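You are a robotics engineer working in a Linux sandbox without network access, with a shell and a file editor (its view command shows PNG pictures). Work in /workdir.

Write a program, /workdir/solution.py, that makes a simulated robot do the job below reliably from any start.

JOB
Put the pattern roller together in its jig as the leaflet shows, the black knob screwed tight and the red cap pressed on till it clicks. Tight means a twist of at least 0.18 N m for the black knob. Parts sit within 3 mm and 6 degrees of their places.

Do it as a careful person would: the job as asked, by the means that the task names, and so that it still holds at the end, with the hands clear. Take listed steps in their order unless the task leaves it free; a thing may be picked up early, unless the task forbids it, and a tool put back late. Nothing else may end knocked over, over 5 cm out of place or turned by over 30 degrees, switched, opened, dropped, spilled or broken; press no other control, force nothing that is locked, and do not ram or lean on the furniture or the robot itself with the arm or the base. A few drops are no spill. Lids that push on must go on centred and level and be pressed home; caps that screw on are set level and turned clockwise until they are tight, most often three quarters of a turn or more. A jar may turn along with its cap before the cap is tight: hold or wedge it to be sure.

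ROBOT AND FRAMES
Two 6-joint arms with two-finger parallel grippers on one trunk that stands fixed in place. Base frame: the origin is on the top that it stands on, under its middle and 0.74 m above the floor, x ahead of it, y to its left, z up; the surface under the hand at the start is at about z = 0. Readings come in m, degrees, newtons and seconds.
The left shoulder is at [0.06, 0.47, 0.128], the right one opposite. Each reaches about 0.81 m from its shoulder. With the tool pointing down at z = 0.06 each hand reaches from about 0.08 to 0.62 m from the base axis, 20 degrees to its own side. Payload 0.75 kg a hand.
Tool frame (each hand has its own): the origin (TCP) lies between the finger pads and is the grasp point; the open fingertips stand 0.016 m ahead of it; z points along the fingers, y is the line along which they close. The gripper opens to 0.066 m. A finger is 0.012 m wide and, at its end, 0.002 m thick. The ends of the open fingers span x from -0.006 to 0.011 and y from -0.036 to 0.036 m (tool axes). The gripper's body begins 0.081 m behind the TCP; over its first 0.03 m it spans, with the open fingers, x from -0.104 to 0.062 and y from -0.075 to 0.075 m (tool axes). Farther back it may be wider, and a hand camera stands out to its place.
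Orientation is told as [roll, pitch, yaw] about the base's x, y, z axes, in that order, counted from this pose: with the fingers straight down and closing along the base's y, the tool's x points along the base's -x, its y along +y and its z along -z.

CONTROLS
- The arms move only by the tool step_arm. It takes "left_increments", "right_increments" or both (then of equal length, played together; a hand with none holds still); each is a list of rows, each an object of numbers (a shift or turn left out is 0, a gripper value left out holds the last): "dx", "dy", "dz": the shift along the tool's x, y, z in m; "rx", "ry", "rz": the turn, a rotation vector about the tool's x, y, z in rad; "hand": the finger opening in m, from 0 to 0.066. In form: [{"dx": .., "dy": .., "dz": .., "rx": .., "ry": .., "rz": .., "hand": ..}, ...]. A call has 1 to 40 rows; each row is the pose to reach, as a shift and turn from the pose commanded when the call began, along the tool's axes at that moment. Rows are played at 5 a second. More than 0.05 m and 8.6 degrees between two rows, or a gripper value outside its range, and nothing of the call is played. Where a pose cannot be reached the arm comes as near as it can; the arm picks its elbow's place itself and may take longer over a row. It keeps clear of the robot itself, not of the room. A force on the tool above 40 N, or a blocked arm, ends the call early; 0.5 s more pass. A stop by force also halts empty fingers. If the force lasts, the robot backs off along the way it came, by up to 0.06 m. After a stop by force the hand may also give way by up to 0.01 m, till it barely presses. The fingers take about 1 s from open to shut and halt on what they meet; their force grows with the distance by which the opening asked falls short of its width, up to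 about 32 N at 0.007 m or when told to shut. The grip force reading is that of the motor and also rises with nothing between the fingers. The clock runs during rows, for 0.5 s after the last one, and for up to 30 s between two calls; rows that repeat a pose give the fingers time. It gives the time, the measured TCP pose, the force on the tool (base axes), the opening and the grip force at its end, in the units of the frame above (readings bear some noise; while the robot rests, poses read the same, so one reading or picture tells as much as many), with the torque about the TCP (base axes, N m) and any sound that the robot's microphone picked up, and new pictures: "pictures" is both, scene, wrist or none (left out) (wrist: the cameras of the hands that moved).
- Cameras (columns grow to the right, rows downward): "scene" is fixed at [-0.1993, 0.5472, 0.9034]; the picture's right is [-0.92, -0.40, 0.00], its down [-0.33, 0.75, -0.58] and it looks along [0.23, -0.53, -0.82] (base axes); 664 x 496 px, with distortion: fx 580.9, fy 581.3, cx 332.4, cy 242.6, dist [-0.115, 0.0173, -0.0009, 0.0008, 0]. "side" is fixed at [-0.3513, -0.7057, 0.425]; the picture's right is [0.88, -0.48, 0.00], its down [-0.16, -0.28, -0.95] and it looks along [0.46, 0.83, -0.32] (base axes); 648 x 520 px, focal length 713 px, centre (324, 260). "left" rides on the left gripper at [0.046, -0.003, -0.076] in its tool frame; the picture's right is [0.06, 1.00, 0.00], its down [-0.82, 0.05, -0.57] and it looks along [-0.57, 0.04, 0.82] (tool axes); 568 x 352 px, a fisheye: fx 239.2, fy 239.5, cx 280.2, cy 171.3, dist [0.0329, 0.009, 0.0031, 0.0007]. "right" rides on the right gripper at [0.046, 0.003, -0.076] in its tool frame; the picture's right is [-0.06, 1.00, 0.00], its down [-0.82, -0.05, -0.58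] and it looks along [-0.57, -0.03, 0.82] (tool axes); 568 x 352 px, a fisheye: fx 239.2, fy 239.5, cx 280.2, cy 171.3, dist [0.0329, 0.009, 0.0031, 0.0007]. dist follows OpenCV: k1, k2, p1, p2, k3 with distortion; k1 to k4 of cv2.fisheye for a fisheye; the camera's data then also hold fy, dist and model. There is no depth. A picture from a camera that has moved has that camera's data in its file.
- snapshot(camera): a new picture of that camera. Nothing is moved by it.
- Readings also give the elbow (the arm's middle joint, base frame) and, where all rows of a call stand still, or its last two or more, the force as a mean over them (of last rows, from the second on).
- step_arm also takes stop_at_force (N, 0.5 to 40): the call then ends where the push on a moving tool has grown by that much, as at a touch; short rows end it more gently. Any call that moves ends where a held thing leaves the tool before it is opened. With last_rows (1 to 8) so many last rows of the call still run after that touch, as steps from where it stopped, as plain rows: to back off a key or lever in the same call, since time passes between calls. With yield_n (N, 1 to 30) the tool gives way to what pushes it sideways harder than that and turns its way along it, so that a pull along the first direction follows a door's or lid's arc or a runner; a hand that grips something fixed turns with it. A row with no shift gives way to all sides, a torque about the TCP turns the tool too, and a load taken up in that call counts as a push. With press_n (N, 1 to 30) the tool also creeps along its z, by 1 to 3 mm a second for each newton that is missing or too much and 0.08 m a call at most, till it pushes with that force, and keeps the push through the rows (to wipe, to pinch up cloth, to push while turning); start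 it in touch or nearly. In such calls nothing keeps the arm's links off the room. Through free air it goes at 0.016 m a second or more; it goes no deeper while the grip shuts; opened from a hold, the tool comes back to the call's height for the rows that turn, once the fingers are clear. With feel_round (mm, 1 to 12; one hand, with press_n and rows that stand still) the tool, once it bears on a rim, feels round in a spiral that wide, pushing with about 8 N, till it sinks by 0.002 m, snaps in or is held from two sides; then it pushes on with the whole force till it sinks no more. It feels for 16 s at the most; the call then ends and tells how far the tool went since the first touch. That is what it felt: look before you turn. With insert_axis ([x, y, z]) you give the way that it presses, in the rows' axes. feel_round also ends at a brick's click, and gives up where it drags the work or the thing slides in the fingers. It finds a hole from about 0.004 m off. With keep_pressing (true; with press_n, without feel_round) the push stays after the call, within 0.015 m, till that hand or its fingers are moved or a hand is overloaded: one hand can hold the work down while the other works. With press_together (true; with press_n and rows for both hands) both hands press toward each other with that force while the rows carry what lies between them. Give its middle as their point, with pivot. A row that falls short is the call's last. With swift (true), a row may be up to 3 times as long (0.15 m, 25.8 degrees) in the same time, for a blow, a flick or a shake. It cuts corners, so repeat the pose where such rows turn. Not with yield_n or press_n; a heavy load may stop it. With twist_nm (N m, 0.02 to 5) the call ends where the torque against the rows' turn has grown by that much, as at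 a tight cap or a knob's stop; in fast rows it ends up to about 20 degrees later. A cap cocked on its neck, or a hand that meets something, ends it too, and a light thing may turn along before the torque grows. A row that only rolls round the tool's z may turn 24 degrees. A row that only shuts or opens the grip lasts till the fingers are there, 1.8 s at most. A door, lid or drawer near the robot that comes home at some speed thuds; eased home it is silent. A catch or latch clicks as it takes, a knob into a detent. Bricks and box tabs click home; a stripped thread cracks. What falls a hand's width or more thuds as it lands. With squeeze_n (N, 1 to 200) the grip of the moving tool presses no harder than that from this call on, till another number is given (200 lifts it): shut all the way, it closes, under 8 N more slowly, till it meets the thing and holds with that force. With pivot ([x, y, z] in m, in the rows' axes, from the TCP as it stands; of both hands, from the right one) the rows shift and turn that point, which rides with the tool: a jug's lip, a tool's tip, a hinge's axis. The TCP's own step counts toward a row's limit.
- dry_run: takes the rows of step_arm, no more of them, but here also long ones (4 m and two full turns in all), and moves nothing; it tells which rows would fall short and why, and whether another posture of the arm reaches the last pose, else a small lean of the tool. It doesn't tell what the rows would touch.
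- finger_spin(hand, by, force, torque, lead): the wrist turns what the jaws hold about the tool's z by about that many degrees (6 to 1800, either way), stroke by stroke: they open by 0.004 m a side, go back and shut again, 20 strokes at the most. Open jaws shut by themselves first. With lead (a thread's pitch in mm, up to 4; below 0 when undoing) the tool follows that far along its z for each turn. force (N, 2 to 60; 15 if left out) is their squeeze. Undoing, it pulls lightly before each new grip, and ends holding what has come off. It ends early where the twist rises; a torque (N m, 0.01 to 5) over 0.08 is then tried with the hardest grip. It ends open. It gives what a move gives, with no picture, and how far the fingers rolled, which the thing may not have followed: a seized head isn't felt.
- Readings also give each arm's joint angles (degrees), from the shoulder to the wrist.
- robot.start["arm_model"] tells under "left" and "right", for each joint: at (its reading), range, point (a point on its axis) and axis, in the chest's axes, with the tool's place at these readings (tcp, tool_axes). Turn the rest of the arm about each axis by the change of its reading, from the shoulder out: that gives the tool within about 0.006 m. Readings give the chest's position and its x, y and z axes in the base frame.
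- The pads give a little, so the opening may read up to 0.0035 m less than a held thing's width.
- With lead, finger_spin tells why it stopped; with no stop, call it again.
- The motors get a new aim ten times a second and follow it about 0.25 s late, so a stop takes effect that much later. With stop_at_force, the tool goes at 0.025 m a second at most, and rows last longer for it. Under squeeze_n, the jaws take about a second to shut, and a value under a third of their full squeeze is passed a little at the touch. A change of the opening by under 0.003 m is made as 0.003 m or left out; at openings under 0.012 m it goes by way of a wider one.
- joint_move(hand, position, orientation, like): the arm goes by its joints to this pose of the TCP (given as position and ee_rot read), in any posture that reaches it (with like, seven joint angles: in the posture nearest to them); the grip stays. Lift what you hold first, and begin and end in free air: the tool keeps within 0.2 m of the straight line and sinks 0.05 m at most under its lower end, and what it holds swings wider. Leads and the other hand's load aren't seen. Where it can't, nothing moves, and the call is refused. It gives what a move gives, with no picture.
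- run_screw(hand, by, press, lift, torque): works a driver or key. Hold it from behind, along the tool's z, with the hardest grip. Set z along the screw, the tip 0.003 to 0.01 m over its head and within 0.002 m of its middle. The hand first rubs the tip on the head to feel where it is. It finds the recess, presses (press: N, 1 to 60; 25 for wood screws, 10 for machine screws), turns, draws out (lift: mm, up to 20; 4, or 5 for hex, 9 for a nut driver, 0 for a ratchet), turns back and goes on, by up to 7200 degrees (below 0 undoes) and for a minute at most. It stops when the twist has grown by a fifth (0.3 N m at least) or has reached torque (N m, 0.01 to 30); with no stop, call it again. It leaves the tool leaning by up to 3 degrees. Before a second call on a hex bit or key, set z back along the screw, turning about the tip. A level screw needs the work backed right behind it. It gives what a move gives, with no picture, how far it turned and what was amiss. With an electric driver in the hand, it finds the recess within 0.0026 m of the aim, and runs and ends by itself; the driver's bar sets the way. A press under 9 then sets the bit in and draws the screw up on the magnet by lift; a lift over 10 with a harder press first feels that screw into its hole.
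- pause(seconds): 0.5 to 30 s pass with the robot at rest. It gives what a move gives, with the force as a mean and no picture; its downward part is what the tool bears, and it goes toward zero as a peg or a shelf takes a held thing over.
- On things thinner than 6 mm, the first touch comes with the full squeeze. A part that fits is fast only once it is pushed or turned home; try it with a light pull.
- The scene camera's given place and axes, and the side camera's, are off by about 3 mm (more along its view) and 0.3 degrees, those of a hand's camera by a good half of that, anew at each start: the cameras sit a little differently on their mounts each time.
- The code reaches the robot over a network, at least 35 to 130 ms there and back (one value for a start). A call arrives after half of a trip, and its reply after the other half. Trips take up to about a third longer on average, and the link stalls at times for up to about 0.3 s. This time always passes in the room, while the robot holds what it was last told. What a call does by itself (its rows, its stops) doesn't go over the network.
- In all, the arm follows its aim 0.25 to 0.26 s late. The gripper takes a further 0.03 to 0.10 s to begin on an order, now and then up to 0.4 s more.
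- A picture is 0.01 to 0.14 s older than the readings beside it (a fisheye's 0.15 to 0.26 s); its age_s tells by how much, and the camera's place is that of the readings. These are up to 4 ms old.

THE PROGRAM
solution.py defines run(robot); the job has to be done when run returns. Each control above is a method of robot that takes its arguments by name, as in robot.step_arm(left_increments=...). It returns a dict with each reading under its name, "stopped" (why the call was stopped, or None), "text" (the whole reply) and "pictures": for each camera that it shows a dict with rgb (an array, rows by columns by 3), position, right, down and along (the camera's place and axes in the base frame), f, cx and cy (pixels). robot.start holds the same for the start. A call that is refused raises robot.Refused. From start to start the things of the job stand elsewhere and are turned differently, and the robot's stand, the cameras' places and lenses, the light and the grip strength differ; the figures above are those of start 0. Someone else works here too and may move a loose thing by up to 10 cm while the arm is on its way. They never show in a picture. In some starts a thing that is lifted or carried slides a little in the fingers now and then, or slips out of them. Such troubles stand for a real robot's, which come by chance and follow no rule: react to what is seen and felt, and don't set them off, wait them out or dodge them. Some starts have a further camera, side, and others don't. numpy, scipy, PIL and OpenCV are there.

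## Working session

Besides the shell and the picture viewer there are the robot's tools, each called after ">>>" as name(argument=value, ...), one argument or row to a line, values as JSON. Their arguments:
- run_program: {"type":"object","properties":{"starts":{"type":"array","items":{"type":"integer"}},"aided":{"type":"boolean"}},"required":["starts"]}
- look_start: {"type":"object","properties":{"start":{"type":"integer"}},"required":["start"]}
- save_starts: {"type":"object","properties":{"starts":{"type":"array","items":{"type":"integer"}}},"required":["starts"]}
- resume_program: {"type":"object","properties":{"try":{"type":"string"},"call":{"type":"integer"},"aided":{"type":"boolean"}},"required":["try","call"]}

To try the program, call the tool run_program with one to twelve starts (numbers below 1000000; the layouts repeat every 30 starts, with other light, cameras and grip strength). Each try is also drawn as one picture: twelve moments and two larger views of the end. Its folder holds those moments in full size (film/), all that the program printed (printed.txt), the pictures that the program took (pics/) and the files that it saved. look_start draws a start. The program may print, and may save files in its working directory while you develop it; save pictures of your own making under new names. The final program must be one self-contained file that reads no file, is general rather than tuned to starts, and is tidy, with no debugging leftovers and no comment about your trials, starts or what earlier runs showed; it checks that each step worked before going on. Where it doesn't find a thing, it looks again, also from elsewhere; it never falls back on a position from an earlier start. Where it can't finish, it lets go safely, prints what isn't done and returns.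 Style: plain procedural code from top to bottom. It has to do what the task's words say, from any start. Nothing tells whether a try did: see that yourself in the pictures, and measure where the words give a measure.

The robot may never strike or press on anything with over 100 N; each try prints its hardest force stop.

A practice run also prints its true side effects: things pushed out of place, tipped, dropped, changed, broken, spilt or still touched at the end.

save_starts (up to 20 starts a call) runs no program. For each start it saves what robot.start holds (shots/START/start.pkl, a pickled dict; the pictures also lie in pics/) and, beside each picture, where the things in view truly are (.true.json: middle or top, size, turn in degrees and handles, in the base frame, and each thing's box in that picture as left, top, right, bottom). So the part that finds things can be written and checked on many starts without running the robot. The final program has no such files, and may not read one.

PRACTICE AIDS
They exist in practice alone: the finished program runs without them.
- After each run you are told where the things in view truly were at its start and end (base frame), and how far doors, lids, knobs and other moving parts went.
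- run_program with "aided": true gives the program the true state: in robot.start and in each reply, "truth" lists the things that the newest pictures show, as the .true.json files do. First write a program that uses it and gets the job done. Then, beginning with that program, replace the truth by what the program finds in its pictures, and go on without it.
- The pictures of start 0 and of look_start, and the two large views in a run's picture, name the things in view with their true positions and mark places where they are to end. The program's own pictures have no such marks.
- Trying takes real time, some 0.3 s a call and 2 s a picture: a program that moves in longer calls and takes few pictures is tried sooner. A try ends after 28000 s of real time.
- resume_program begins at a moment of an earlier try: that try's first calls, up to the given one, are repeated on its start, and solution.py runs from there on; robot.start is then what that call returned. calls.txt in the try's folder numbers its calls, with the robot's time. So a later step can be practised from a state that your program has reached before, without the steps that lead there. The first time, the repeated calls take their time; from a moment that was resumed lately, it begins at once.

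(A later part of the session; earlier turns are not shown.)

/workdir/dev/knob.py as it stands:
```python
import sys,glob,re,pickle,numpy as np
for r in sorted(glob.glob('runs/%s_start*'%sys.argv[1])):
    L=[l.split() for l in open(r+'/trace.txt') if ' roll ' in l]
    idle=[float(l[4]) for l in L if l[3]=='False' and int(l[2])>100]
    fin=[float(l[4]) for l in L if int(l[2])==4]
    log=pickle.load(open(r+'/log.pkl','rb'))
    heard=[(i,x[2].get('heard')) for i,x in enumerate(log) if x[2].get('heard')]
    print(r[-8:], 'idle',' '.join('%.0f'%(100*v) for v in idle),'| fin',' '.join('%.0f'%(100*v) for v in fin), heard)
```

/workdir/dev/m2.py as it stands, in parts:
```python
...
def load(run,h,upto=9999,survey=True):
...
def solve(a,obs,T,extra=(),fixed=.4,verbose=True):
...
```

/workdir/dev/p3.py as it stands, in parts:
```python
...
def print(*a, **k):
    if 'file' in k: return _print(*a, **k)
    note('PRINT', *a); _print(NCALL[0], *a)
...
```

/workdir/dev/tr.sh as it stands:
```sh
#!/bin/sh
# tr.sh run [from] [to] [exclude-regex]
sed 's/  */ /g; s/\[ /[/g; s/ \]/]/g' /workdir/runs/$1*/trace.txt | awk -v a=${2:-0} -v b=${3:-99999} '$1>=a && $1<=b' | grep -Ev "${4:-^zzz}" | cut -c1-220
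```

>>> run_program(
  starts=[113,114,115,116,117,118,119,120,121,122,123,124],
)

```text
start 113: the program ran to its end; ended at 812 s after 420 calls; force stops 0; side effects: none; picture: runs/034_start113/film.png
truly, at the start (base frame, m): blue wave ring middle [0.155, 0.214, 0.015], turned -86.0 degrees; orange diamond ring middle [0.054, 0.291, 0.015], turned -74.0 degrees; teal bubble ring middle [0.149, 0.299, 0.015], turned -62.0 degrees; red zigzag ring middle [0.061, 0.207, 0.015], turned -50.0 degrees; brass collar middle [0.072, 0.354, 0.012], turned 94.0 degrees; brass collar middle [0.122, 0.358, 0.012], turned 94.0 degrees; square core middle [0.104, -0.125, 0.036], turned -76.0 degrees; ink roller middle [0.12, -0.188, 0.044], turned -76.0 degrees; wooden grip middle [0.136, -0.251, 0.044], turned -76.0 degrees; side plate middle [0.0, -0.218, 0.019], turned -76.0 degrees; black knob middle [0.071, -0.242, 0.017], turned 104.0 degrees; red axle cap middle [0.052, -0.164, 0.016], turned 104.0 degrees; pattern roller leaflet middle [0.416, 0.022, 0.133], turned -88.0 degrees; roller frame middle [0.125, 0.03, 0.072], turned -90.0 degrees; roller jig middle [0.125, 0.03, 0.015], turned -90.0 degrees; ring board middle [0.101, 0.273, 0.004], turned -86.0 degrees
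truly, at the end (base frame, m): blue wave ring middle [0.125, 0.086, 0.045], turned -91.0 degrees; orange diamond ring middle [0.125, 0.086, 0.059], turned -91.0 degrees; teal bubble ring middle [0.125, 0.086, 0.073], turned -91.0 degrees; red zigzag ring middle [0.125, 0.086, 0.087], turned -91.0 degrees; brass collar middle [0.125, 0.086, 0.098], turned 89.0 degrees; brass collar middle [0.125, 0.086, 0.035], turned 88.0 degrees; square core middle [0.125, 0.086, 0.066], turned -91.0 degrees; ink roller middle [0.124, 0.046, 0.067], turned -78.0 degrees; wooden grip middle [0.123, -0.029, 0.067], turned -77.0 degrees; side plate middle [0.124, 0.03, 0.106], turned -91.0 degrees; black knob middle [0.123, -0.029, 0.118], turned 71.0 degrees; red axle cap middle [0.125, 0.086, 0.117], turned 101.0 degrees; large blue pan middle [0.197, -0.432, 0.008], turned -88.0 degrees; ring board middle [0.101, 0.273, 0.004], turned -86.0 degrees; large pink pan middle [0.27, -0.432, 0.008], turned -84.0 degrees; large red pan middle [0.197, -0.492, 0.008], turned -94.0 degrees
420 The roller is put together.

start 114: the program ran to its end; ended at 837 s after 432 calls; force stops 0; side effects: none; picture: runs/034_start114/film.png
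truly, at the start (base frame, m): blue wave ring middle [0.147, 0.214, 0.015], turned -88.0 degrees; orange diamond ring middle [0.049, 0.295, 0.015], turned -76.0 degrees; teal bubble ring middle [0.144, 0.298, 0.015], turned -64.0 degrees; red zigzag ring middle [0.053, 0.21, 0.015], turned -52.0 degrees; brass collar middle [0.07, 0.357, 0.012], turned 92.0 degrees; brass collar middle [0.12, 0.359, 0.012], turned 92.0 degrees; square core middle [0.147, -0.18, 0.036], turned -113.0 degrees; ink roller middle [0.121, -0.239, 0.044], turned -113.0 degrees; wooden grip middle [0.095, -0.299, 0.044], turned -113.0 degrees; side plate middle [0.007, -0.191, 0.019], turned -113.0 degrees; black knob middle [0.05, -0.253, 0.017], turned 67.0 degrees; red axle cap middle [0.082, -0.179, 0.016], turned 67.0 degrees; pattern roller leaflet middle [0.452, 0.097, 0.133], turned -99.0 degrees; roller frame middle [0.125, 0.03, 0.072], turned -90.0 degrees; roller jig middle [0.125, 0.03, 0.015], turned -90.0 degrees; ring board middle [0.095, 0.275, 0.004], turned -88.0 degrees
truly, at the end (base frame, m): blue wave ring middle [0.125, 0.088, 0.045], turned -89.0 degrees; orange diamond ring middle [0.126, 0.088, 0.059], turned -90.0 degrees; teal bubble ring middle [0.126, 0.088, 0.073], turned -89.0 degrees; red zigzag ring middle [0.126, 0.088, 0.087], turned -88.0 degrees; brass collar middle [0.125, 0.088, 0.098], turned 84.0 degrees; brass collar middle [0.126, 0.088, 0.035], turned 86.0 degrees; square core middle [0.126, 0.088, 0.066], turned -88.0 degrees; ink roller middle [0.126, 0.048, 0.067], turned -114.0 degrees; wooden grip middle [0.125, -0.027, 0.067], turned -116.0 degrees; side plate middle [0.126, 0.032, 0.106], turned -90.0 degrees; black knob middle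 [0.125, -0.027, 0.118], turned 32.0 degrees; red axle cap middle [0.126, 0.088, 0.117], turned 64.0 degrees; large blue pan middle [0.197, -0.432, 0.008], turned -88.0 degrees; ring board middle [0.095, 0.275, 0.004], turned -88.0 degrees; large pink pan middle [0.27, -0.432, 0.008], turned -84.0 degrees; large red pan middle [0.197, -0.492, 0.008], turned -94.0 degrees
432 The roller is put together.

start 115: the program ran to its end; ended at 830 s after 419 calls; force stops 0; side effects: none; picture: runs/034_start115/film.png
truly, at the start (base frame, m): blue wave ring middle [0.15, 0.212, 0.015], turned -90.0 degrees; orange diamond ring middle [0.055, 0.297, 0.015], turned -78.0 degrees; teal bubble ring middle [0.15, 0.297, 0.015], turned -66.0 degrees; red zigzag ring middle [0.055, 0.212, 0.015], turned -54.0 degrees; brass collar middle [0.078, 0.358, 0.012], turned 90.0 degrees; brass collar middle [0.128, 0.358, 0.012], turned 90.0 degrees; square core middle [0.15, -0.146, 0.036], turned -94.0 degrees; ink roller middle [0.145, -0.211, 0.044], turned -94.0 degrees; wooden grip middle [0.141, -0.276, 0.044], turned -94.0 degrees; side plate middle [0.022, -0.202, 0.019], turned -94.0 degrees; black knob middle [0.083, -0.247, 0.017], turned 86.0 degrees; red axle cap middle [0.088, -0.167, 0.016], turned 86.0 degrees; pattern roller leaflet middle [0.434, 0.064, 0.133], turned -80.0 degrees; roller frame middle [0.125, 0.03, 0.072], turned -90.0 degrees; roller jig middle [0.125, 0.03, 0.015], turned -90.0 degrees; ring board middle [0.1, 0.275, 0.004], turned -90.0 degrees
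truly, at the end (base frame, m): blue wave ring middle [0.125, 0.089, 0.045], turned -91.0 degrees; orange diamond ring middle [0.125, 0.088, 0.059], turned -91.0 degrees; teal bubble ring middle [0.125, 0.089, 0.073], turned -91.0 degrees; red zigzag ring middle [0.125, 0.088, 0.087], turned -92.0 degrees; brass collar middle [0.125, 0.089, 0.098], turned 80.0 degrees; square core middle [0.125, 0.089, 0.066], turned -92.0 degrees; ink roller middle [0.125, 0.049, 0.067], turned -94.0 degrees; wooden grip middle [0.124, -0.026, 0.067], turned -91.0 degrees; side plate middle [0.125, 0.033, 0.106], turned -91.0 degrees; black knob middle [0.124, -0.026, 0.118], turned 56.0 degrees; red axle cap middle [0.125, 0.089, 0.117], turned 85.0 degrees; large blue pan middle [0.197, -0.432, 0.008], turned -88.0 degrees; ring board middle [0.1, 0.275, 0.004], turned -90.0 degrees; large pink pan middle [0.27, -0.432, 0.008], turned -84.0 degrees; roller parts board middle [0.083, -0.208, 0.011], turned -95.0 degrees; large red pan middle [0.197, -0.492, 0.008], turned -94.0 degrees
419 The roller is put together.

start 116: the program ran to its end; ended at 841 s after 448 calls; force stops 0; side effects: none; picture: runs/034_start116/film.png
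truly, at the start (base frame, m): blue wave ring middle [0.144, 0.208, 0.015], turned -96.0 degrees; orange diamond ring middle [0.057, 0.302, 0.015], turned -84.0 degrees; teal bubble ring middle [0.152, 0.293, 0.015], turned -72.0 degrees; red zigzag ring middle [0.049, 0.218, 0.015], turned -60.0 degrees; brass collar middle [0.086, 0.361, 0.012], turned 84.0 degrees; brass collar middle [0.136, 0.356, 0.012], turned 84.0 degrees; square core middle [0.155, -0.147, 0.036], turned -86.0 degrees; ink roller middle [0.159, -0.212, 0.044], turned -86.0 degrees; wooden grip middle [0.164, -0.277, 0.044], turned -86.0 degrees; side plate middle [0.036, -0.221, 0.019], turned -86.0 degrees; black knob middle [0.103, -0.256, 0.017], turned 94.0 degrees; red axle cap middle [0.097, -0.176, 0.016], turned 94.0 degrees; pattern roller leaflet middle [0.398, 0.099, 0.133], turned -76.0 degrees; roller frame middle [0.125, 0.03, 0.072], turned -90.0 degrees; roller jig middle [0.125, 0.03, 0.015], turned -90.0 degrees; roller parts board middle [0.098, -0.216, 0.011], turned -86.0 degrees
truly, at the end (base frame, m): blue wave ring middle [0.125, 0.087, 0.045], turned -90.0 degrees; orange diamond ring middle [0.125, 0.087, 0.059], turned -90.0 degrees; teal bubble ring middle [0.126, 0.087, 0.073], turned -90.0 degrees; red zigzag ring middle [0.126, 0.087, 0.087], turned -90.0 degrees; brass collar middle [0.125, 0.087, 0.098], turned 72.0 degrees; square core middle [0.125, 0.087, 0.066], turned -90.0 degrees; ink roller middle [0.125, 0.047, 0.067], turned -89.0 degrees; wooden grip middle [0.125, -0.028, 0.067], turned -94.0 degrees; side plate middle [0.125, 0.029, 0.106], turned -91.0 degrees; black knob middle [0.125, -0.028, 0.118], turned 62.0 degrees; red axle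 cap middle [0.126, 0.087, 0.117], turned 94.0 degrees; ring board middle [0.1, 0.276, 0.004], turned -96.0 degrees; large blue pan middle [0.197, -0.432, 0.008], turned -88.0 degrees; large pink pan middle [0.27, -0.432, 0.008], turned -84.0 degrees; roller parts board middle [0.097, -0.217, 0.011], turned -86.0 degrees; large red pan middle [0.197, -0.492, 0.008], turned -94.0 degrees
448 The roller is put together.

start 117: the program ran to its end; ended at 863 s after 430 calls; force stops 0; side effects: none; picture: runs/034_start117/film.png
truly, at the start (base frame, m): blue wave ring middle [0.15, 0.212, 0.015], turned -90.0 degrees; orange diamond ring middle [0.055, 0.297, 0.015], turned -78.0 degrees; teal bubble ring middle [0.15, 0.297, 0.015], turned -66.0 degrees; red zigzag ring middle [0.055, 0.212, 0.015], turned -54.0 degrees; brass collar middle [0.078, 0.358, 0.012], turned 90.0 degrees; brass collar middle [0.128, 0.358, 0.012], turned 90.0 degrees; square core middle [0.148, -0.144, 0.036], turned -96.0 degrees; ink roller middle [0.141, -0.209, 0.044], turned -96.0 degrees; wooden grip middle [0.134, -0.273, 0.044], turned -96.0 degrees; side plate middle [0.018, -0.195, 0.019], turned -96.0 degrees; black knob middle [0.077, -0.242, 0.017], turned 84.0 degrees; red axle cap middle [0.086, -0.162, 0.016], turned 84.0 degrees; pattern roller leaflet middle [0.438, 0.122, 0.133], turned -74.0 degrees; roller frame middle [0.125, 0.03, 0.072], turned -90.0 degrees; roller jig middle [0.125, 0.03, 0.015], turned -90.0 degrees; teal t-shirt middle [0.509, 0.553, 0.03], its own corners (two of the hem, then the upper outer ends) [[0.543, 0.542, 0.002], [0.534, 0.484, 0.002], [0.553, 0.521, 0.023], [0.474, 0.553, 0.002]], the middle of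 its top edge [0.476, 0.49, 0.003], 21% lying open
truly, at the end (base frame, m): blue wave ring middle [0.125, 0.084, 0.045], turned -90.0 degrees; orange diamond ring middle [0.125, 0.083, 0.059], turned -90.0 degrees; teal bubble ring middle [0.125, 0.084, 0.073], turned -90.0 degrees; red zigzag ring middle [0.125, 0.084, 0.087], turned -90.0 degrees; brass collar middle [0.125, 0.083, 0.098], turned 91.0 degrees; brass collar middle [0.125, 0.084, 0.035], turned 80.0 degrees; square core middle [0.125, 0.083, 0.066], turned -89.0 degrees; ink roller middle [0.125, 0.044, 0.067], turned -89.0 degrees; wooden grip middle [0.123, -0.032, 0.067], turned -94.0 degrees; side plate middle [0.124, 0.027, 0.106], turned -91.0 degrees; black knob middle [0.123, -0.031, 0.118], turned 40.0 degrees; red axle cap middle [0.125, 0.084, 0.117], turned 84.0 degrees; ring board middle [0.1, 0.275, 0.004], turned -90.0 degrees; large blue pan middle [0.197, -0.432, 0.008], turned -88.0 degrees; large pink pan middle [0.27, -0.432, 0.008], turned -84.0 degrees; large red pan middle [0.197, -0.492, 0.008], turned -94.0 degrees
105 orange ring: it is not where it was seen
430 The roller is put together.

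start 118: the program ran to its end; ended at 886 s after 465 calls; force stops 0; side effects: none; picture: runs/034_start118/film.png
truly, at the start (base frame, m): blue wave ring middle [0.15, 0.212, 0.015], turned -90.0 degrees; orange diamond ring middle [0.055, 0.297, 0.015], turned -78.0 degrees; teal bubble ring middle [0.15, 0.297, 0.015], turned -66.0 degrees; red zigzag ring middle [0.055, 0.212, 0.015], turned -54.0 degrees; brass collar middle [0.078, 0.358, 0.012], turned 90.0 degrees; brass collar middle [0.128, 0.358, 0.012], turned 90.0 degrees; square core middle [0.158, -0.124, 0.036], turned -89.0 degrees; ink roller middle [0.16, -0.189, 0.044], turned -89.0 degrees; wooden grip middle [0.162, -0.254, 0.044], turned -89.0 degrees; side plate middle [0.036, -0.192, 0.019], turned -89.0 degrees; black knob middle [0.101, -0.23, 0.017], turned 91.0 degrees; red axle cap middle [0.099, -0.15, 0.016], turned 91.0 degrees; pattern roller leaflet middle [0.433, 0.047, 0.133], turned -106.0 degrees; roller frame middle [0.125, 0.03, 0.072], turned -90.0 degrees; roller jig middle [0.125, 0.03, 0.015], turned -90.0 degrees; ring board middle [0.1, 0.275, 0.004], turned -90.0 degrees
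truly, at the end (base frame, m): blue wave ring middle [0.127, 0.087, 0.045], turned -87.0 degrees; orange diamond ring middle [0.127, 0.087, 0.059], turned -87.0 degrees; teal bubble ring middle [0.127, 0.087, 0.073], turned -87.0 degrees; red zigzag ring middle [0.127, 0.087, 0.087], turned -87.0 degrees; brass collar middle [0.126, 0.087, 0.098], turned 80.0 degrees; square core middle [0.126, 0.087, 0.066], turned -87.0 degrees; ink roller middle [0.126, 0.047, 0.067], turned -84.0 degrees; wooden grip middle [0.126, -0.028, 0.067], turned -93.0 degrees; side plate middle [0.126, 0.03, 0.106], turned -90.0 degrees; black knob middle [0.126, -0.028, 0.118], turned 47.0 degrees; red axle cap middle [0.126, 0.087, 0.117], turned 91.0 degrees; large blue pan middle [0.197, -0.432, 0.008], turned -88.0 degrees; ring board middle [0.1, 0.275, 0.004], turned -90.0 degrees; large pink pan middle [0.27, -0.432, 0.008], turned -84.0 degrees; large red pan middle [0.197, -0.492, 0.008], turned -94.0 degrees; roller parts board middle [0.097, -0.19, 0.011], turned -88.0 degrees
10 collar: it is not where it was seen
21 collar: the fingers did not close on it
102 blue ring: it is not where it was seen
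465 The roller is put together.

start 119: the program ran to its end; ended at 865 s after 428 calls; force stops 0; side effects: none; picture: runs/034_start119/film.png
truly, at the start (base frame, m): blue wave ring middle [0.14, 0.208, 0.015], turned -101.0 degrees; orange diamond ring middle [0.063, 0.309, 0.015], turned -89.0 degrees; teal bubble ring middle [0.156, 0.291, 0.015], turned -77.0 degrees; red zigzag ring middle [0.046, 0.226, 0.015], turned -65.0 degrees; brass collar middle [0.097, 0.365, 0.012], turned 79.0 degrees; brass collar middle [0.146, 0.355, 0.012], turned 79.0 degrees; square core middle [0.119, -0.143, 0.036], turned -83.0 degrees; ink roller middle [0.127, -0.208, 0.044], turned -83.0 degrees; wooden grip middle [0.135, -0.272, 0.044], turned -83.0 degrees; side plate middle [0.004, -0.222, 0.019], turned -83.0 degrees; black knob middle [0.072, -0.254, 0.017], turned 97.0 degrees; red axle cap middle [0.062, -0.175, 0.016], turned 97.0 degrees; pattern roller leaflet middle [0.429, 0.007, 0.133], turned -71.0 degrees; roller frame middle [0.125, 0.03, 0.072], turned -90.0 degrees; ring board middle [0.103, 0.279, 0.004], turned -101.0 degrees; roller jig middle [0.125, 0.03, 0.015], turned -90.0 degrees
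truly, at the end (base frame, m): blue wave ring middle [0.126, 0.088, 0.045], turned -90.0 degrees; orange diamond ring middle [0.126, 0.088, 0.059], turned -90.0 degrees; teal bubble ring middle [0.126, 0.088, 0.073], turned -90.0 degrees; red zigzag ring middle [0.126, 0.088, 0.087], turned -90.0 degrees; brass collar middle [0.126, 0.088, 0.098], turned 63.0 degrees; brass collar middle [0.126, 0.088, 0.035], turned 68.0 degrees; square core middle [0.126, 0.088, 0.066], turned -90.0 degrees; ink roller middle [0.125, 0.048, 0.067], turned -85.0 degrees; wooden grip middle [0.125, -0.027, 0.067], turned -85.0 degrees; side plate middle [0.125, 0.031, 0.106], turned -91.0 degrees; black knob middle [0.125, -0.027, 0.118], turned 62.0 degrees; red axle cap middle [0.126, 0.088, 0.117], turned 96.0 degrees; ring board middle [0.103, 0.279, 0.004], turned -101.0 degrees; large blue pan middle [0.197, -0.432, 0.008], turned -88.0 degrees; large pink pan middle [0.27, -0.432, 0.008], turned -84.0 degrees; large red pan middle [0.197, -0.492, 0.008], turned -94.0 degrees
428 The roller is put together.

start 120: the program ran to its end; ended at 822 s after 409 calls; force stops 0; side effects: none; picture: runs/034_start120/film.png
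truly, at the start (base frame, m): blue wave ring middle [0.139, 0.207, 0.015], turned -95.0 degrees; orange diamond ring middle [0.051, 0.3, 0.015], turned -83.0 degrees; teal bubble ring middle [0.146, 0.292, 0.015], turned -71.0 degrees; red zigzag ring middle [0.044, 0.215, 0.015], turned -59.0 degrees; brass collar middle [0.079, 0.359, 0.012], turned 85.0 degrees; brass collar middle [0.129, 0.355, 0.012], turned 85.0 degrees; square core middle [0.145, -0.128, 0.036], turned -92.0 degrees; ink roller middle [0.143, -0.193, 0.044], turned -92.0 degrees; wooden grip middle [0.141, -0.258, 0.044], turned -92.0 degrees; side plate middle [0.019, -0.189, 0.019], turned -92.0 degrees; black knob middle [0.082, -0.231, 0.017], turned 88.0 degrees; red axle cap middle [0.084, -0.151, 0.016], turned 88.0 degrees; pattern roller leaflet middle [0.406, 0.001, 0.133], turned -92.0 degrees; roller frame middle [0.125, 0.03, 0.072], turned -90.0 degrees; roller jig middle [0.125, 0.03, 0.015], turned -90.0 degrees; teal t-shirt middle [0.509, 0.553, 0.03], its own corners (two of the hem, then the upper outer ends) [[0.543, 0.542, 0.002], [0.534, 0.484, 0.002], [0.553, 0.521, 0.023], [0.474, 0.553, 0.002]], the middle of its top edge [0.476, 0.49, 0.003], 21% lying open
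truly, at the end (base frame, m): blue wave ring middle [0.125, 0.086, 0.045], turned -90.0 degrees; orange diamond ring middle [0.125, 0.086, 0.059], turned -90.0 degrees; teal bubble ring middle [0.125, 0.086, 0.073], turned -90.0 degrees; red zigzag ring middle [0.125, 0.086, 0.087], turned -90.0 degrees; brass collar middle [0.125, 0.086, 0.098], turned 73.0 degrees; brass collar middle [0.125, 0.086, 0.035], turned 76.0 degrees; square core middle [0.125, 0.086, 0.066], turned -91.0 degrees; ink roller middle [0.125, 0.046, 0.067], turned -92.0 degrees; wooden grip middle [0.124, -0.029, 0.067], turned -90.0 degrees; side plate middle [0.125, 0.029, 0.106], turned -91.0 degrees; black knob middle [0.124, -0.029, 0.118], turned 58.0 degrees; red axle cap middle [0.125, 0.086, 0.117], turned 86.0 degrees; ring board middle [0.094, 0.274, 0.004], turned -95.0 degrees; large blue pan middle [0.197, -0.432, 0.008], turned -88.0 degrees; large pink pan middle [0.27, -0.432, 0.008], turned -84.0 degrees; roller parts board middle [0.081, -0.193, 0.011], turned -92.0 degrees
409 The roller is put together.

start 121: the program ran to its end; ended at 900 s after 468 calls; force stops 0; side effects: none; picture: runs/034_start121/film.png
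truly, at the start (base frame, m): blue wave ring middle [0.15, 0.212, 0.015], turned -90.0 degrees; orange diamond ring middle [0.055, 0.297, 0.015], turned -78.0 degrees; teal bubble ring middle [0.15, 0.297, 0.015], turned -66.0 degrees; red zigzag ring middle [0.055, 0.212, 0.015], turned -54.0 degrees; brass collar middle [0.078, 0.358, 0.012], turned 90.0 degrees; brass collar middle [0.128, 0.358, 0.012], turned 90.0 degrees; square core middle [0.156, -0.161, 0.036], turned -97.0 degrees; ink roller middle [0.148, -0.225, 0.044], turned -97.0 degrees; wooden grip middle [0.14, -0.29, 0.044], turned -97.0 degrees; side plate middle [0.025, -0.209, 0.019], turned -97.0 degrees; black knob middle [0.083, -0.257, 0.017], turned 83.0 degrees; red axle cap middle [0.094, -0.178, 0.016], turned 83.0 degrees; pattern roller leaflet middle [0.395, 0.051, 0.133], turned -85.0 degrees; roller frame middle [0.125, 0.03, 0.072], turned -90.0 degrees; roller jig middle [0.125, 0.03, 0.015], turned -90.0 degrees; ring board middle [0.1, 0.275, 0.004], turned -90.0 degrees
truly, at the end (base frame, m): blue wave ring middle [0.125, 0.086, 0.045], turned -91.0 degrees; orange diamond ring middle [0.125, 0.086, 0.059], turned -91.0 degrees; teal bubble ring middle [0.125, 0.086, 0.073], turned -91.0 degrees; red zigzag ring middle [0.125, 0.086, 0.087], turned -89.0 degrees; brass collar middle [0.125, 0.086, 0.098], turned 83.0 degrees; brass collar middle [0.125, 0.086, 0.035], turned 83.0 degrees; square core middle [0.125, 0.086, 0.066], turned -90.0 degrees; ink roller middle [0.125, 0.046, 0.067], turned -94.0 degrees; wooden grip middle [0.124, -0.029, 0.067], turned -91.0 degrees; side plate middle [0.125, 0.029, 0.106], turned -91.0 degrees; black knob middle [0.124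, -0.029, 0.118], turned 39.0 degrees; red axle cap middle [0.125, 0.086, 0.117], turned 82.0 degrees; large blue pan middle [0.197, -0.432, 0.008], turned -88.0 degrees; ring board middle [0.1, 0.275, 0.004], turned -90.0 degrees; large pink pan middle [0.27, -0.432, 0.008], turned -84.0 degrees; roller parts board middle [0.086, -0.218, 0.011], turned -98.0 degrees
468 The roller is put together.

start 122: the program ran to its end; ended at 830 s after 405 calls; force stops 0; side effects: none; picture: runs/034_start122/film.png
truly, at the start (base frame, m): blue wave ring middle [0.15, 0.212, 0.015], turned -90.0 degrees; orange diamond ring middle [0.055, 0.297, 0.015], turned -78.0 degrees; teal bubble ring middle [0.15, 0.297, 0.015], turned -66.0 degrees; red zigzag ring middle [0.055, 0.212, 0.015], turned -54.0 degrees; brass collar middle [0.078, 0.358, 0.012], turned 90.0 degrees; brass collar middle [0.128, 0.358, 0.012], turned 90.0 degrees; square core middle [0.138, -0.143, 0.036], turned -99.0 degrees; ink roller middle [0.128, -0.207, 0.044], turned -99.0 degrees; wooden grip middle [0.118, -0.271, 0.044], turned -99.0 degrees; side plate middle [0.006, -0.188, 0.019], turned -99.0 degrees; black knob middle [0.063, -0.237, 0.017], turned 81.0 degrees; red axle cap middle [0.075, -0.158, 0.016], turned 81.0 degrees; pattern roller leaflet middle [0.403, -0.076, 0.133], turned -70.0 degrees; roller frame middle [0.125, 0.03, 0.072], turned -90.0 degrees; roller jig middle [0.125, 0.03, 0.015], turned -90.0 degrees; ring board middle [0.1, 0.275, 0.004], turned -90.0 degrees
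truly, at the end (base frame, m): blue wave ring middle [0.126, 0.085, 0.045], turned -90.0 degrees; orange diamond ring middle [0.126, 0.085, 0.059], turned -90.0 degrees; teal bubble ring middle [0.126, 0.085, 0.073], turned -90.0 degrees; red zigzag ring middle [0.126, 0.086, 0.087], turned -90.0 degrees; brass collar middle [0.125, 0.085, 0.098], turned 90.0 degrees; brass collar middle [0.126, 0.086, 0.035], turned 83.0 degrees; square core middle [0.126, 0.085, 0.066], turned -90.0 degrees; ink roller middle [0.125, 0.046, 0.067], turned -99.0 degrees; wooden grip middle [0.125, -0.029, 0.067], turned -89.0 degrees; side plate middle [0.125, 0.029, 0.106], turned -91.0 degrees; black knob middle [0.125, -0.03, 0.118], turned 51.0 degrees; red axle cap middle [0.126, 0.085, 0.117], turned 81.0 degrees; large blue pan middle [0.197, -0.432, 0.008], turned -88.0 degrees; ring board middle [0.1, 0.275, 0.004], turned -90.0 degrees; large pink pan middle [0.27, -0.432, 0.008], turned -84.0 degrees; large red pan middle [0.197, -0.492, 0.008], turned -94.0 degrees
172 collar: it is not where it was seen
405 The roller is put together.

start 123: the program ran to its end; ended at 888 s after 440 calls; force stops 0; side effects: none; picture: runs/034_start123/film.png
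truly, at the start (base frame, m): blue wave ring middle [0.16, 0.209, 0.015], turned -92.0 degrees; orange diamond ring middle [0.068, 0.297, 0.015], turned -80.0 degrees; teal bubble ring middle [0.163, 0.294, 0.015], turned -68.0 degrees; red zigzag ring middle [0.065, 0.212, 0.015], turned -56.0 degrees; brass collar middle [0.093, 0.357, 0.012], turned 88.0 degrees; brass collar middle [0.143, 0.356, 0.012], turned 88.0 degrees; square core middle [0.14, -0.149, 0.036], turned -85.0 degrees; ink roller middle [0.146, -0.214, 0.044], turned -85.0 degrees; wooden grip middle [0.152, -0.278, 0.044], turned -85.0 degrees; side plate middle [0.022, -0.225, 0.019], turned -85.0 degrees; black knob middle [0.09, -0.259, 0.017], turned 95.0 degrees; red axle cap middle [0.082, -0.179, 0.016], turned 95.0 degrees; pattern roller leaflet middle [0.403, -0.069, 0.133], turned -71.0 degrees; roller frame middle [0.125, 0.03, 0.072], turned -90.0 degrees; ring board middle [0.112, 0.274, 0.004], turned -92.0 degrees; roller jig middle [0.125, 0.03, 0.015], turned -90.0 degrees
truly, at the end (base frame, m): blue wave ring middle [0.126, 0.089, 0.045], turned -89.0 degrees; orange diamond ring middle [0.125, 0.089, 0.059], turned -89.0 degrees; teal bubble ring middle [0.126, 0.089, 0.073], turned -89.0 degrees; red zigzag ring middle [0.126, 0.088, 0.087], turned -89.0 degrees; brass collar middle [0.125, 0.089, 0.098], turned 76.0 degrees; brass collar middle [0.125, 0.088, 0.035], turned 69.0 degrees; square core middle [0.126, 0.089, 0.066], turned -89.0 degrees; ink roller middle [0.125, 0.048, 0.067], turned -88.0 degrees; wooden grip middle [0.125, -0.027, 0.067], turned -90.0 degrees; side plate middle [0.125, 0.032, 0.106], turned -91.0 degrees; black knob middle [0.125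, -0.027, 0.118], turned 46.0 degrees; red axle cap middle [0.125, 0.088, 0.117], turned 95.0 degrees; ring board middle [0.112, 0.274, 0.004], turned -92.0 degrees; large blue pan middle [0.197, -0.432, 0.008], turned -88.0 degrees; large pink pan middle [0.27, -0.432, 0.008], turned -84.0 degrees; roller parts board middle [0.084, -0.22, 0.011], turned -85.0 degrees
440 The roller is put together.

start 124: the program ran to its end; ended at 889 s after 465 calls; force stops 0; side effects: none; picture: runs/034_start124/film.png
truly, at the start (base frame, m): blue wave ring middle [0.15, 0.212, 0.015], turned -90.0 degrees; orange diamond ring middle [0.055, 0.297, 0.015], turned -78.0 degrees; teal bubble ring middle [0.15, 0.297, 0.015], turned -66.0 degrees; red zigzag ring middle [0.055, 0.212, 0.015], turned -54.0 degrees; brass collar middle [0.078, 0.358, 0.012], turned 90.0 degrees; brass collar middle [0.128, 0.358, 0.012], turned 90.0 degrees; square core middle [0.133, -0.174, 0.036], turned -105.0 degrees; ink roller middle [0.116, -0.237, 0.044], turned -105.0 degrees; wooden grip middle [0.098, -0.3, 0.044], turned -105.0 degrees; side plate middle [-0.004, -0.204, 0.019], turned -105.0 degrees; black knob middle [0.047, -0.26, 0.017], turned 75.0 degrees; red axle cap middle [0.068, -0.182, 0.016], turned 75.0 degrees; pattern roller leaflet middle [0.41, -0.016, 0.133], turned -94.0 degrees; roller frame middle [0.125, 0.03, 0.072], turned -90.0 degrees; roller jig middle [0.125, 0.03, 0.015], turned -90.0 degrees; ring board middle [0.1, 0.275, 0.004], turned -90.0 degrees
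truly, at the end (base frame, m): blue wave ring middle [0.126, 0.085, 0.045], turned -90.0 degrees; orange diamond ring middle [0.125, 0.085, 0.059], turned -90.0 degrees; teal bubble ring middle [0.125, 0.085, 0.073], turned -90.0 degrees; red zigzag ring middle [0.125, 0.085, 0.087], turned -90.0 degrees; brass collar middle [0.125, 0.085, 0.098], turned 76.0 degrees; brass collar middle [0.126, 0.085, 0.035], turned 82.0 degrees; square core middle [0.125, 0.085, 0.066], turned -90.0 degrees; ink roller middle [0.125, 0.045, 0.067], turned -106.0 degrees; wooden grip middle [0.124, -0.03, 0.067], turned -106.0 degrees; side plate middle [0.125, 0.028, 0.106], turned -91.0 degrees; black knob middle [0.124, -0.031, 0.118], turned 29.0 degrees; red axle cap middle [0.125, 0.084, 0.117], turned 72.0 degrees; large blue pan middle [0.197, -0.432, 0.008], turned -88.0 degrees; ring board middle [0.1, 0.275, 0.004], turned -90.0 degrees; large pink pan middle [0.27, -0.432, 0.008], turned -84.0 degrees; large red pan middle [0.197, -0.492, 0.008], turned -94.0 degrees
465 The roller is put together.
```

```bash
cd /workdir; python dev/stat.py 034; python dev/knob.py 034 | sed 's/idle.*| fin/fin/' | tr '\n' ';'; echo; sh dev/tr.sh 034_start118 5 30 " jig |CHECK" | cut -c1-200
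```

```text
collar      calls  38  35  39  35  37  57  35  35  35  39  41  42 | surveys 111113111111 | placed 111111111111 min 0.87 | part 0.28 load 0.67 jig 0.45
core        calls  37  37  39  39  37  41  39  34  40  40  45  35 | surveys 111112111151 | placed 111111111111 min 0.76 | part 0.87 load 0.82 jig 0.77
blue ring   calls  27  35  28  35  28  32  26  30  25  25  26  28 | surveys 111112111111 | placed 111111111111 min 0.85 | part 0.41 load 0.88 jig 0.51
orange ring calls  27  24  28  33  29  29  28  23  28  24  24  24 | surveys 111121111111 | placed 111111111111 min 0.73 | part 0.13 load 0.81 jig 0.52
teal ring   calls  21  26  21  25  23  24  25  23  25  23  27  27 | surveys 111111111111 | placed 111111111111 min 0.82 | part 0.81 load 0.79 jig 0.59
red ring    calls  20  20  20  25  24  29  19  18  26  18  21  21 | surveys 111111111111 | placed 111111111111 min 0.74 | part 0.83 load 0.77 jig 0.62
collar      calls  39  37  38  41  42  40  40  51  50  29  47  54 | surveys 225222233253 | placed 111111111111 min 0.80 | part 0.05 load 0.51 jig 0.57
grip        calls  37  37  37  35  35  36  33  33  33  36  32  33 | surveys 121111112212 | placed 111111111111 min 0.86 | part 0.83 load 0.67 jig 0.67
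ink roller  calls  30  32  31  32  33  33  34  32  33  34  38  38 | surveys 111111111111 | placed 111111111111 min 0.82 | part 0.92 load 0.76 jig 0.81
side plate  calls  27  24  25  22  23  27  24  20  33  25  24  25 | surveys 111111111311 | placed 111111111111 min 0.98 | part 0.99 load 0.95 jig 0.75
red cap     calls  41  43  35  43  40  34  47  34  57  34  34  51 | surveys 111111111111 | placed 111111111111 min 0.90 | part 0.97 load 0.79 jig 0.64
knob        calls  76  82  78  83  79  83  78  76  83  78  81  87 | surveys 111111111111 | placed 111111111111 min 0.75 | part 0.85 load 0.70 jig 0.89
start113 fin 35 35 [(340, 'snap')];start114 fin 26 27 36 36 [(346, 'snap')];start115 fin 28 38 38 [(329, 'snap')];start116 fin 26 27 32 34 43 [(350, 'snap')];start117 fin 31 37 37 [(347, 'snap')];start118 fin 27 34 33 [(370, 'snap')];start119 fin 34 36 34 39 [(337, 'snap')];start120 fin 36 37 [(329, 'snap')];start121 fin 34 35 40 [(381, 'snap')];start122 fin 29 27 35 37 [(323, 'snap')];start123 fin 29 31 39 44 [(347, 'snap')];start124 fin 30 27 7 13 30 38 39 [(374, 'snap')];
5 mv l F [149.1 103.3 189.8] miss [0.1 -0.9 -1.2] 0.2 F [-0.6, 6.3, -2.2] 
6 mv l F [129.1 103.3 199.8] miss [-0. 0. -1.8] 0.5 F [0.9, -5.3, 1.4] 
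7 mv l F [129.1 93.3 164.8] miss [0.6 1.2 2.] 0.4 F [-0.1, 4.6, -2.0] 
8 mv l F [110. 260. 180.] miss [-0.2 -0.2 0.8] 0.5 F [-1.0, -4.5, 1.2] 
8 survey 17 [('blue ring', [155, 226, 5], 0.92), ('orange ring', [59, 312, 10], 0.91), ('collar', [82, 374, 8], 0.86), ('red ring', [59, 227, 8], 0.86), ('teal ring', [155, 312, 9], 0.82), ('collar', 
9 dry every row is in reach
9 plan {'pitch': 10.0, 'swing': 26.472, 'gap': 0.035} [28.7 11.9] False
10 mv l F [164.8 380.2 77.9] miss [-0.2 -0.9 1.1] 0.7 F [-0.8, -1.1, 2.3] 
10 part False 0.28/25 [133.3 374.1 9.1 -0.1 0. -0.]
10 PRINT collar: it is not where it was seen
12 mv l F [165. 380.4 160.1] miss [-0.6 0.5 0.4] 0.8 F [-1.8, -1.3, -2.5] 
13 mv l F [110. 260. 180.] miss [0.2 -1.3 -2.2] 0.6 F [0.7, 3.1, -2.2] 
13 survey 17 [('teal ring', [155, 311, 10], 0.91), ('orange ring', [59, 311, 11], 0.91), ('blue ring', [155, 226, 6], 0.91), ('collar', [82, 376, 2], 0.9), ('red ring', [59, 226, 7], 0.86), ('collar',
14 dry every row is in reach
14 plan {'pitch': 10.0, 'swing': 26.328, 'gap': 0.035} [28.7 11.8] False
15 mv l F [165. 379.2 79.8] miss [0. -1.2 0.6] 0.6 F [-0.4, -0.9, 2.0] 
15 part True 0.93/80 [129.4 364.7 20. 0. -0.1 0.]
16 mv l F [132.2 358.9 57.8] miss [0.2 1. -0.3] 0.9 F [0.4, 0.4, 2.1] 
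16 part True 0.83/90 [128.8 363.3 16.9 0.1 -0.1 0.]
17 mv l F [131.6 357.5 44.7] miss [1.3 0.4 0.4] 0.5 F [2.1, -0.6, 2.9] 
18 mv l F [131.6 357.5 44.7] miss [0. -0.1 0.1] 0.5 F [1.7, -1.5, 1.1] 
19 mv l F [131.6 357.5 37.5] miss [0.8 -0.2 0.7] 0.3 F [-0.4, -1.2, 2.5] 
20 mv l F [131.6 357.5 35.] miss [0.5 -0. 0.2] 0.2 F [1.0, 0.0, 1.7] 
21 PRINT collar: the fingers did not close on it
23 mv l F [131.2 357.9 160.1] miss [0.8 0.3 0.4] 0.3 F [0.4, 0.1, -2.2] 
24 mv l F [110. 260. 180.] miss [-1. -0.5 -1.] 0.3 F [-0.6, 4.1, -1.6] 
24 survey 19 [('orange ring', [57, 305, 10], 0.93), ('teal ring', [153, 305, 9], 0.92), ('collar', [79, 367, 9], 0.89), ('blue ring', [154, 220, 6], 0.89), ('red ring', [58, 219, 7], 0.87), ('collar',
25 dry every row is in reach
25 plan {'pitch': 10.0, 'swing': 24.997, 'gap': 0.035} [29.2 10.7] False
26 mv l F [163.5 372.2 82.2] miss [-0.3 0.3 -0.2] 0.8 F [-0.4, 0.3, 2.2] 
26 part True 0.97/68 [131.5 365.1 17.7 0. -0.1 -0.]
27 mv l F [134.2 359.2 55.5] miss [-0.6 0.4 -0.3] 0.5 F [-0.4, 0.4, 2.3] 
27 part True 0.85/92 [131.1 363.9 15.5 0.1 -0.1 -0.]
28 mv l F [133.8 358. 43.3] miss [0.7 -0.6 -0.] 0.4 F [-0.6, -0.7, 2.4] 
29 mv l F [133.8 358. 36.1] miss [0.7 -0. 0.3] 0.5 F [0.3, -0.1, 2.4] 
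30 mv l F [133.8 358. 33.6] miss [0.1 0.1 0.1] 0.3 F [0.7, 0.3, 2.1] 
```

```bash
cd /workdir; grep -E "^[0-9]{1,2} (jig|PLACED|load)" runs/034_start118/trace.txt | head -16 | cut -c1-130; cat > dev/cal.py <<'E'
# cal.py RUN ncalls : replays the first calls and prints the filter's state after each fit that is learnt
import sys,glob,pickle,numpy as np
np.set_printoptions(suppress=True,precision=1,linewidth=200)
src=''.join(open(f).read() for f in sorted(glob.glob('/workdir/src/[0-9]*.py')))
L=pickle.load(open(glob.glob('/workdir/runs/'+sys.argv[1]+'*')[0]+'/log.pkl','rb')); N=int(sys.argv[2])
class End(BaseException): pass
class R:
    start=L[0][2]; i=0
    class Refused(Exception): pass
    def __getattr__(s,name):
        def f(**kw):
            R.i+=1
            if R.i>N or L[R.i][0]!=name: raise End
            return L[R.i][2]
        return f
G={}; exec(compile(src,'solution','exec'),G); U=np.array([1000]*3+[57.3]*3); old=G['learn']
def learn(arm,predict,own,result):
    d=G['step_of'](G['inv'](predict(arm.state))@result.pose); C=G['expected_doubt'](arm,predict,own)
    old(arm,predict,own,result)
    print(R.i,arm.side[0],'%.2f/%d'%(result.share,result.count),'chi %.0f'%(d@np.linalg.solve(C,d)),'off',arm.state[:6]*57.3,'mount',arm.state[6:12]*U,'lean',arm.state[30:]*57.3)
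G['learn']=learn
try: G['run'](R())
except End: pass
E
python dev/cal.py 034_start118 48
```

```text
5 jig True 0.61/225 [131.1  47.4  -0.5  -0.   -0.   -2. ]
6 jig True 0.67/282 [129.4  45.8  -0.5  -0.    0.   -0.1]
7 jig True 0.76/343 [129.3  44.2  -0.8  -0.1  -0.   -0.2]
32 load True ['0.69/53', '0.69/53'] [-1.4  0.1  2.2] up [10.7 -0.1] yaw 114.0 gap 0.0218
33 load True ['0.73/54', '0.75/57'] [-1.4 -0.   2.3] up [10.5 -0.2] yaw 114.1 gap 0.0218
33 jig True 0.72/151 [127.   36.2  -2.1  -0.2   0.   -0.1]
34 load True ['0.72/54', '0.75/57'] [-1.4 -0.1  2.4] up [10.2 -0.3] yaw 114.1 gap 0.0218
34 jig True 0.73/158 [127.2  36.1  -2.2  -0.2   0.   -0. ]
51 load True ['0.80/32', '0.85/33'] [-1.6 -0.1  2.3] up [10.1 -0.3] yaw 114.1 gap 0.0218
51 jig False 0.48/106 [127.2  36.1  -2.2  -0.2   0.   -0. ]
53 load True ['0.77/30', '0.84/31'] [-1.7 -0.1  2.4] up [ 9.8 -0.5] yaw 114.1 gap 0.0218
53 jig False 0.48/108 [127.2  36.1  -2.2  -0.2   0.   -0. ]
55 load True ['0.85/33', '0.89/34'] [-1.8 -0.1  2.4] up [ 9.6 -0.5] yaw 114.1 gap 0.0218
55 jig False 0.45/99 [127.2  36.1  -2.2  -0.2   0.   -0. ]
57 jig True 0.72/281 [127.   36.9  -2.2  -0.2   0.    0.1]
57 PLACED collar True 0.90/79 [-0.1 57.7 39.1  0.4  0.1  0. ]
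0 l 1.00/116 chi 1 off [-0. -0. -0. -0. -0. -0.] mount [-1.4 -0.2 -0.1 -0.   0.1  0.1] lean [-0. -0.]
0 r 0.99/115 chi 5 off [-0. -0. -0. -0. -0. -0.] mount [-0.6 -3.1 -2.8 -0.  -0.1  0.2] lean [-0. -0.]
4 l 0.77/347 chi 3 off [ 0.2 -0.2 -0.2 -1.9  2.4 -0.2] mount [-1.4 -0.2 -0.1 -0.   0.1  0.1] lean [-0.1 -0.1]
5 l 0.61/225 chi 7 off [ 0.1  0.2 -0.6 -2.   2.  -0.2] mount [-1.4 -0.2 -0.1 -0.   0.1  0.1] lean [ 0.2 -0. ]
6 l 0.67/282 chi 7 off [ 0.1  0.1 -0.4 -1.2  1.9  1.9] mount [-1.5 -0.2 -0.1 -0.   0.1  0.1] lean [ 0.2 -0.4]
7 l 0.76/343 chi 5 off [ 0.3  0.1 -0.4 -1.2  1.7  1.9] mount [-1.5 -0.1 -0.1  0.   0.1  0.1] lean [ 0.3 -0.3]
8 l 0.78/62 chi 0 off [ 0.3  0.1 -0.4 -1.2  1.7  1.9] mount [-1.5 -0.1 -0.1  0.   0.1  0.1] lean [ 0.3 -0.3]
collar: it is not where it was seen
13 l 0.81/68 chi 0 off [ 0.3  0.1 -0.4 -1.2  1.8  1.9] mount [-1.5 -0.1 -0.1  0.   0.1  0.1] lean [ 0.3 -0.3]
15 l 0.93/80 chi 14 off [-0.   0.3 -1.  -0.6  1.6  2.3] mount [-1.4  0.  -0.1  0.1  0.1  0.1] lean [ 0.7 -0.6]
16 l 0.83/90 chi 10 off [ 0.   0.3 -0.9 -0.6  1.3  2.2] mount [-1.2  0.  -0.2  0.1 -0.   0.1] lean [ 0.7 -0.8]
collar: the fingers did not close on it
24 l 0.86/88 chi 0 off [ 0.   0.3 -0.9 -0.6  1.3  2.2] mount [-1.2  0.  -0.2  0.1 -0.   0.1] lean [ 0.7 -0.8]
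26 l 0.97/68 chi 3 off [ 0.   0.4 -0.9 -0.6  1.2  2.2] mount [-1.2  0.  -0.2  0.1 -0.   0.1] lean [ 0.7 -0.8]
27 l 0.85/92 chi 6 off [ 0.2  0.4 -0.9 -0.6  1.1  2. ] mount [-1.1 -0.  -0.2  0.  -0.1  0. ] lean [ 0.7 -0.8]
33 l 0.72/151 chi 2 off [ 0.2  0.4 -0.9 -0.5  1.2  1.9] mount [-1.1 -0.  -0.2  0.  -0.1  0. ] lean [ 0.7 -0.8]
34 l 0.73/158 chi 1 off [ 0.1  0.4 -0.9 -0.5  1.3  1.9] mount [-1.1 -0.  -0.2  0.  -0.1  0. ] lean [ 0.8 -0.8]
```

```bash
cd /workdir; python - <<'E'
import pickle
L=pickle.load(open('runs/034_start118/log.pkl','rb'))
for i in (20,21,30,31,32): print(i,L[i][2]['left_finger_gap'],L[i][2]['left_position'],L[i][2]['left_finger_force'])
E
sh dev/tr.sh 034_start118 35 56 " jig |CHECK|load" | sed 's/F \[[^]]*\] foot/foot/' | cut -c1-130; python dev/ov.py 034_start118 3 0.9 5:jig 6:jig 10:collar 16:collar 34:jig 51:jig
```

```text
20 0.035 [0.1305, 0.3582, 0.0324] 0.0
21 0.0 [0.1302, 0.3586, 0.032] 22.5
30 0.0347 [0.1321, 0.3594, 0.0312] 0.1
31 0.0218 [0.1315, 0.3596, 0.0304] 29.4
32 0.0218 [0.1324, 0.3599, 0.0652] 29.1
35 mv l F [128.8 88.3 136.8] miss [-0.2 -0.7 -2.7] 0.3 foot [-0.3 56.3 118.8 0.1 0.3 -0.]
36 mv l F [128.8 88.3 136.8] miss [0.3 -0.2 -3.] 0.5 foot [0.2 56.8 118.5 0.2 0. 0.4]
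37 mv l F [128.8 88.3 136.8] miss [0.3 -0.3 -0.8] 0.3 foot [0.3 56.8 120.7 0.3 0.1 -0.2]
38 mv l c [128.8 88.3 133.] miss [-0.5 -0.6 -1.7] 0.2 foot [-0.5 56.4 116.1 -0. 0.1 -0.2]
39 mv l c [128.8 88.3 130.] miss [-0.1 -0.1 0.5] 0.1 foot [-0.1 56.9 115.3 -0. 0.1 -0.1]
40 mv l c [128.8 88.3 127.] miss [0.5 -0.3 0.] 0.3 foot [0.5 56.7 111.7 -0.3 -0.1 0.]
41 mv l c [128.8 88.2 119.] miss [0.3 -0.3 0.2] 0.2 foot [0.3 56.7 103.9 -0.2 -0.1 -0.]
42 mv l c [128.8 88.2 111.] miss [0.3 -0.3 0.1] 0.5 foot [0.4 56.6 95.7 -0.4 -0.2 -0.2]
43 mv l c [128.8 88.2 103.] miss [0.4 -0.1 -0.4] 0.3 foot [0.5 56.9 87.4 0.1 -0.1 -0.2]
44 mv l c [128.8 88.2 95.] miss [0. -0.3 -0.5] 0.2 foot [0.1 56.6 79.2 -0.1 -0.1 -0.1]
45 mv l c [128.8 88.1 87.] miss [0.2 -0.2 0.] 0.2 foot [0.2 56.8 71.7 -0.2 -0. -0.1]
46 mv l c [128.8 88.1 79.] miss [0.1 0.1 -0.1] 0.3 foot [0.1 57. 63.6 -0.3 -0. 0.]
47 mv l c [128.8 88.1 71.] miss [0.7 0.1 0.7] 0.3 foot [0.8 57. 56.3 -0.3 -0.1 0.]
48 mv l c [128.8 88.1 63.] miss [0.8 -0. -0.1] 0.3 foot [0.8 56.9 47.6 -0.2 -0.2 0.1]
49 mv l c [128.8 88. 55.] miss [0.6 -0.2 0.4] 0.4 foot [0.6 56.7 40.1 -0.4 -0.1 -0.1]
50 mv l c [128.8 88. 47.] miss [0.6 -1. 6.8] 0.6 foot [0.6 55.8 38.5 -0.6 -0.2 -0.1]
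51 mv l c [128.8 88. 52.8] miss [0.4 -1. 1.2] 0.2 foot [0.4 55.9 38.6 -0.2 -0. -0.1]
52 mv l c [129.4 88.2 45.9] miss [-0.4 -1.4 7.8] 0.7 foot [0.4 55.3 38.3 -0.7 -0.2 0.]
53 mv l c [128.7 88.2 52.6] miss [0.6 -0.9 1.2] 0.2 foot [0.6 56.1 38.5 -0.1 -0. 0.1]
54 mv l c [128. 88.4 45.9] miss [1.3 -1.1 7.8] 0.6 foot [0.7 55.7 38.2 -0.6 -0.2 0.1]
55 mv l c [128.7 88.4 52.6] miss [0.5 -1. 1.3] 0.4 foot [0.5 55.9 38.4 -0.3 -0.1 0.1]
```

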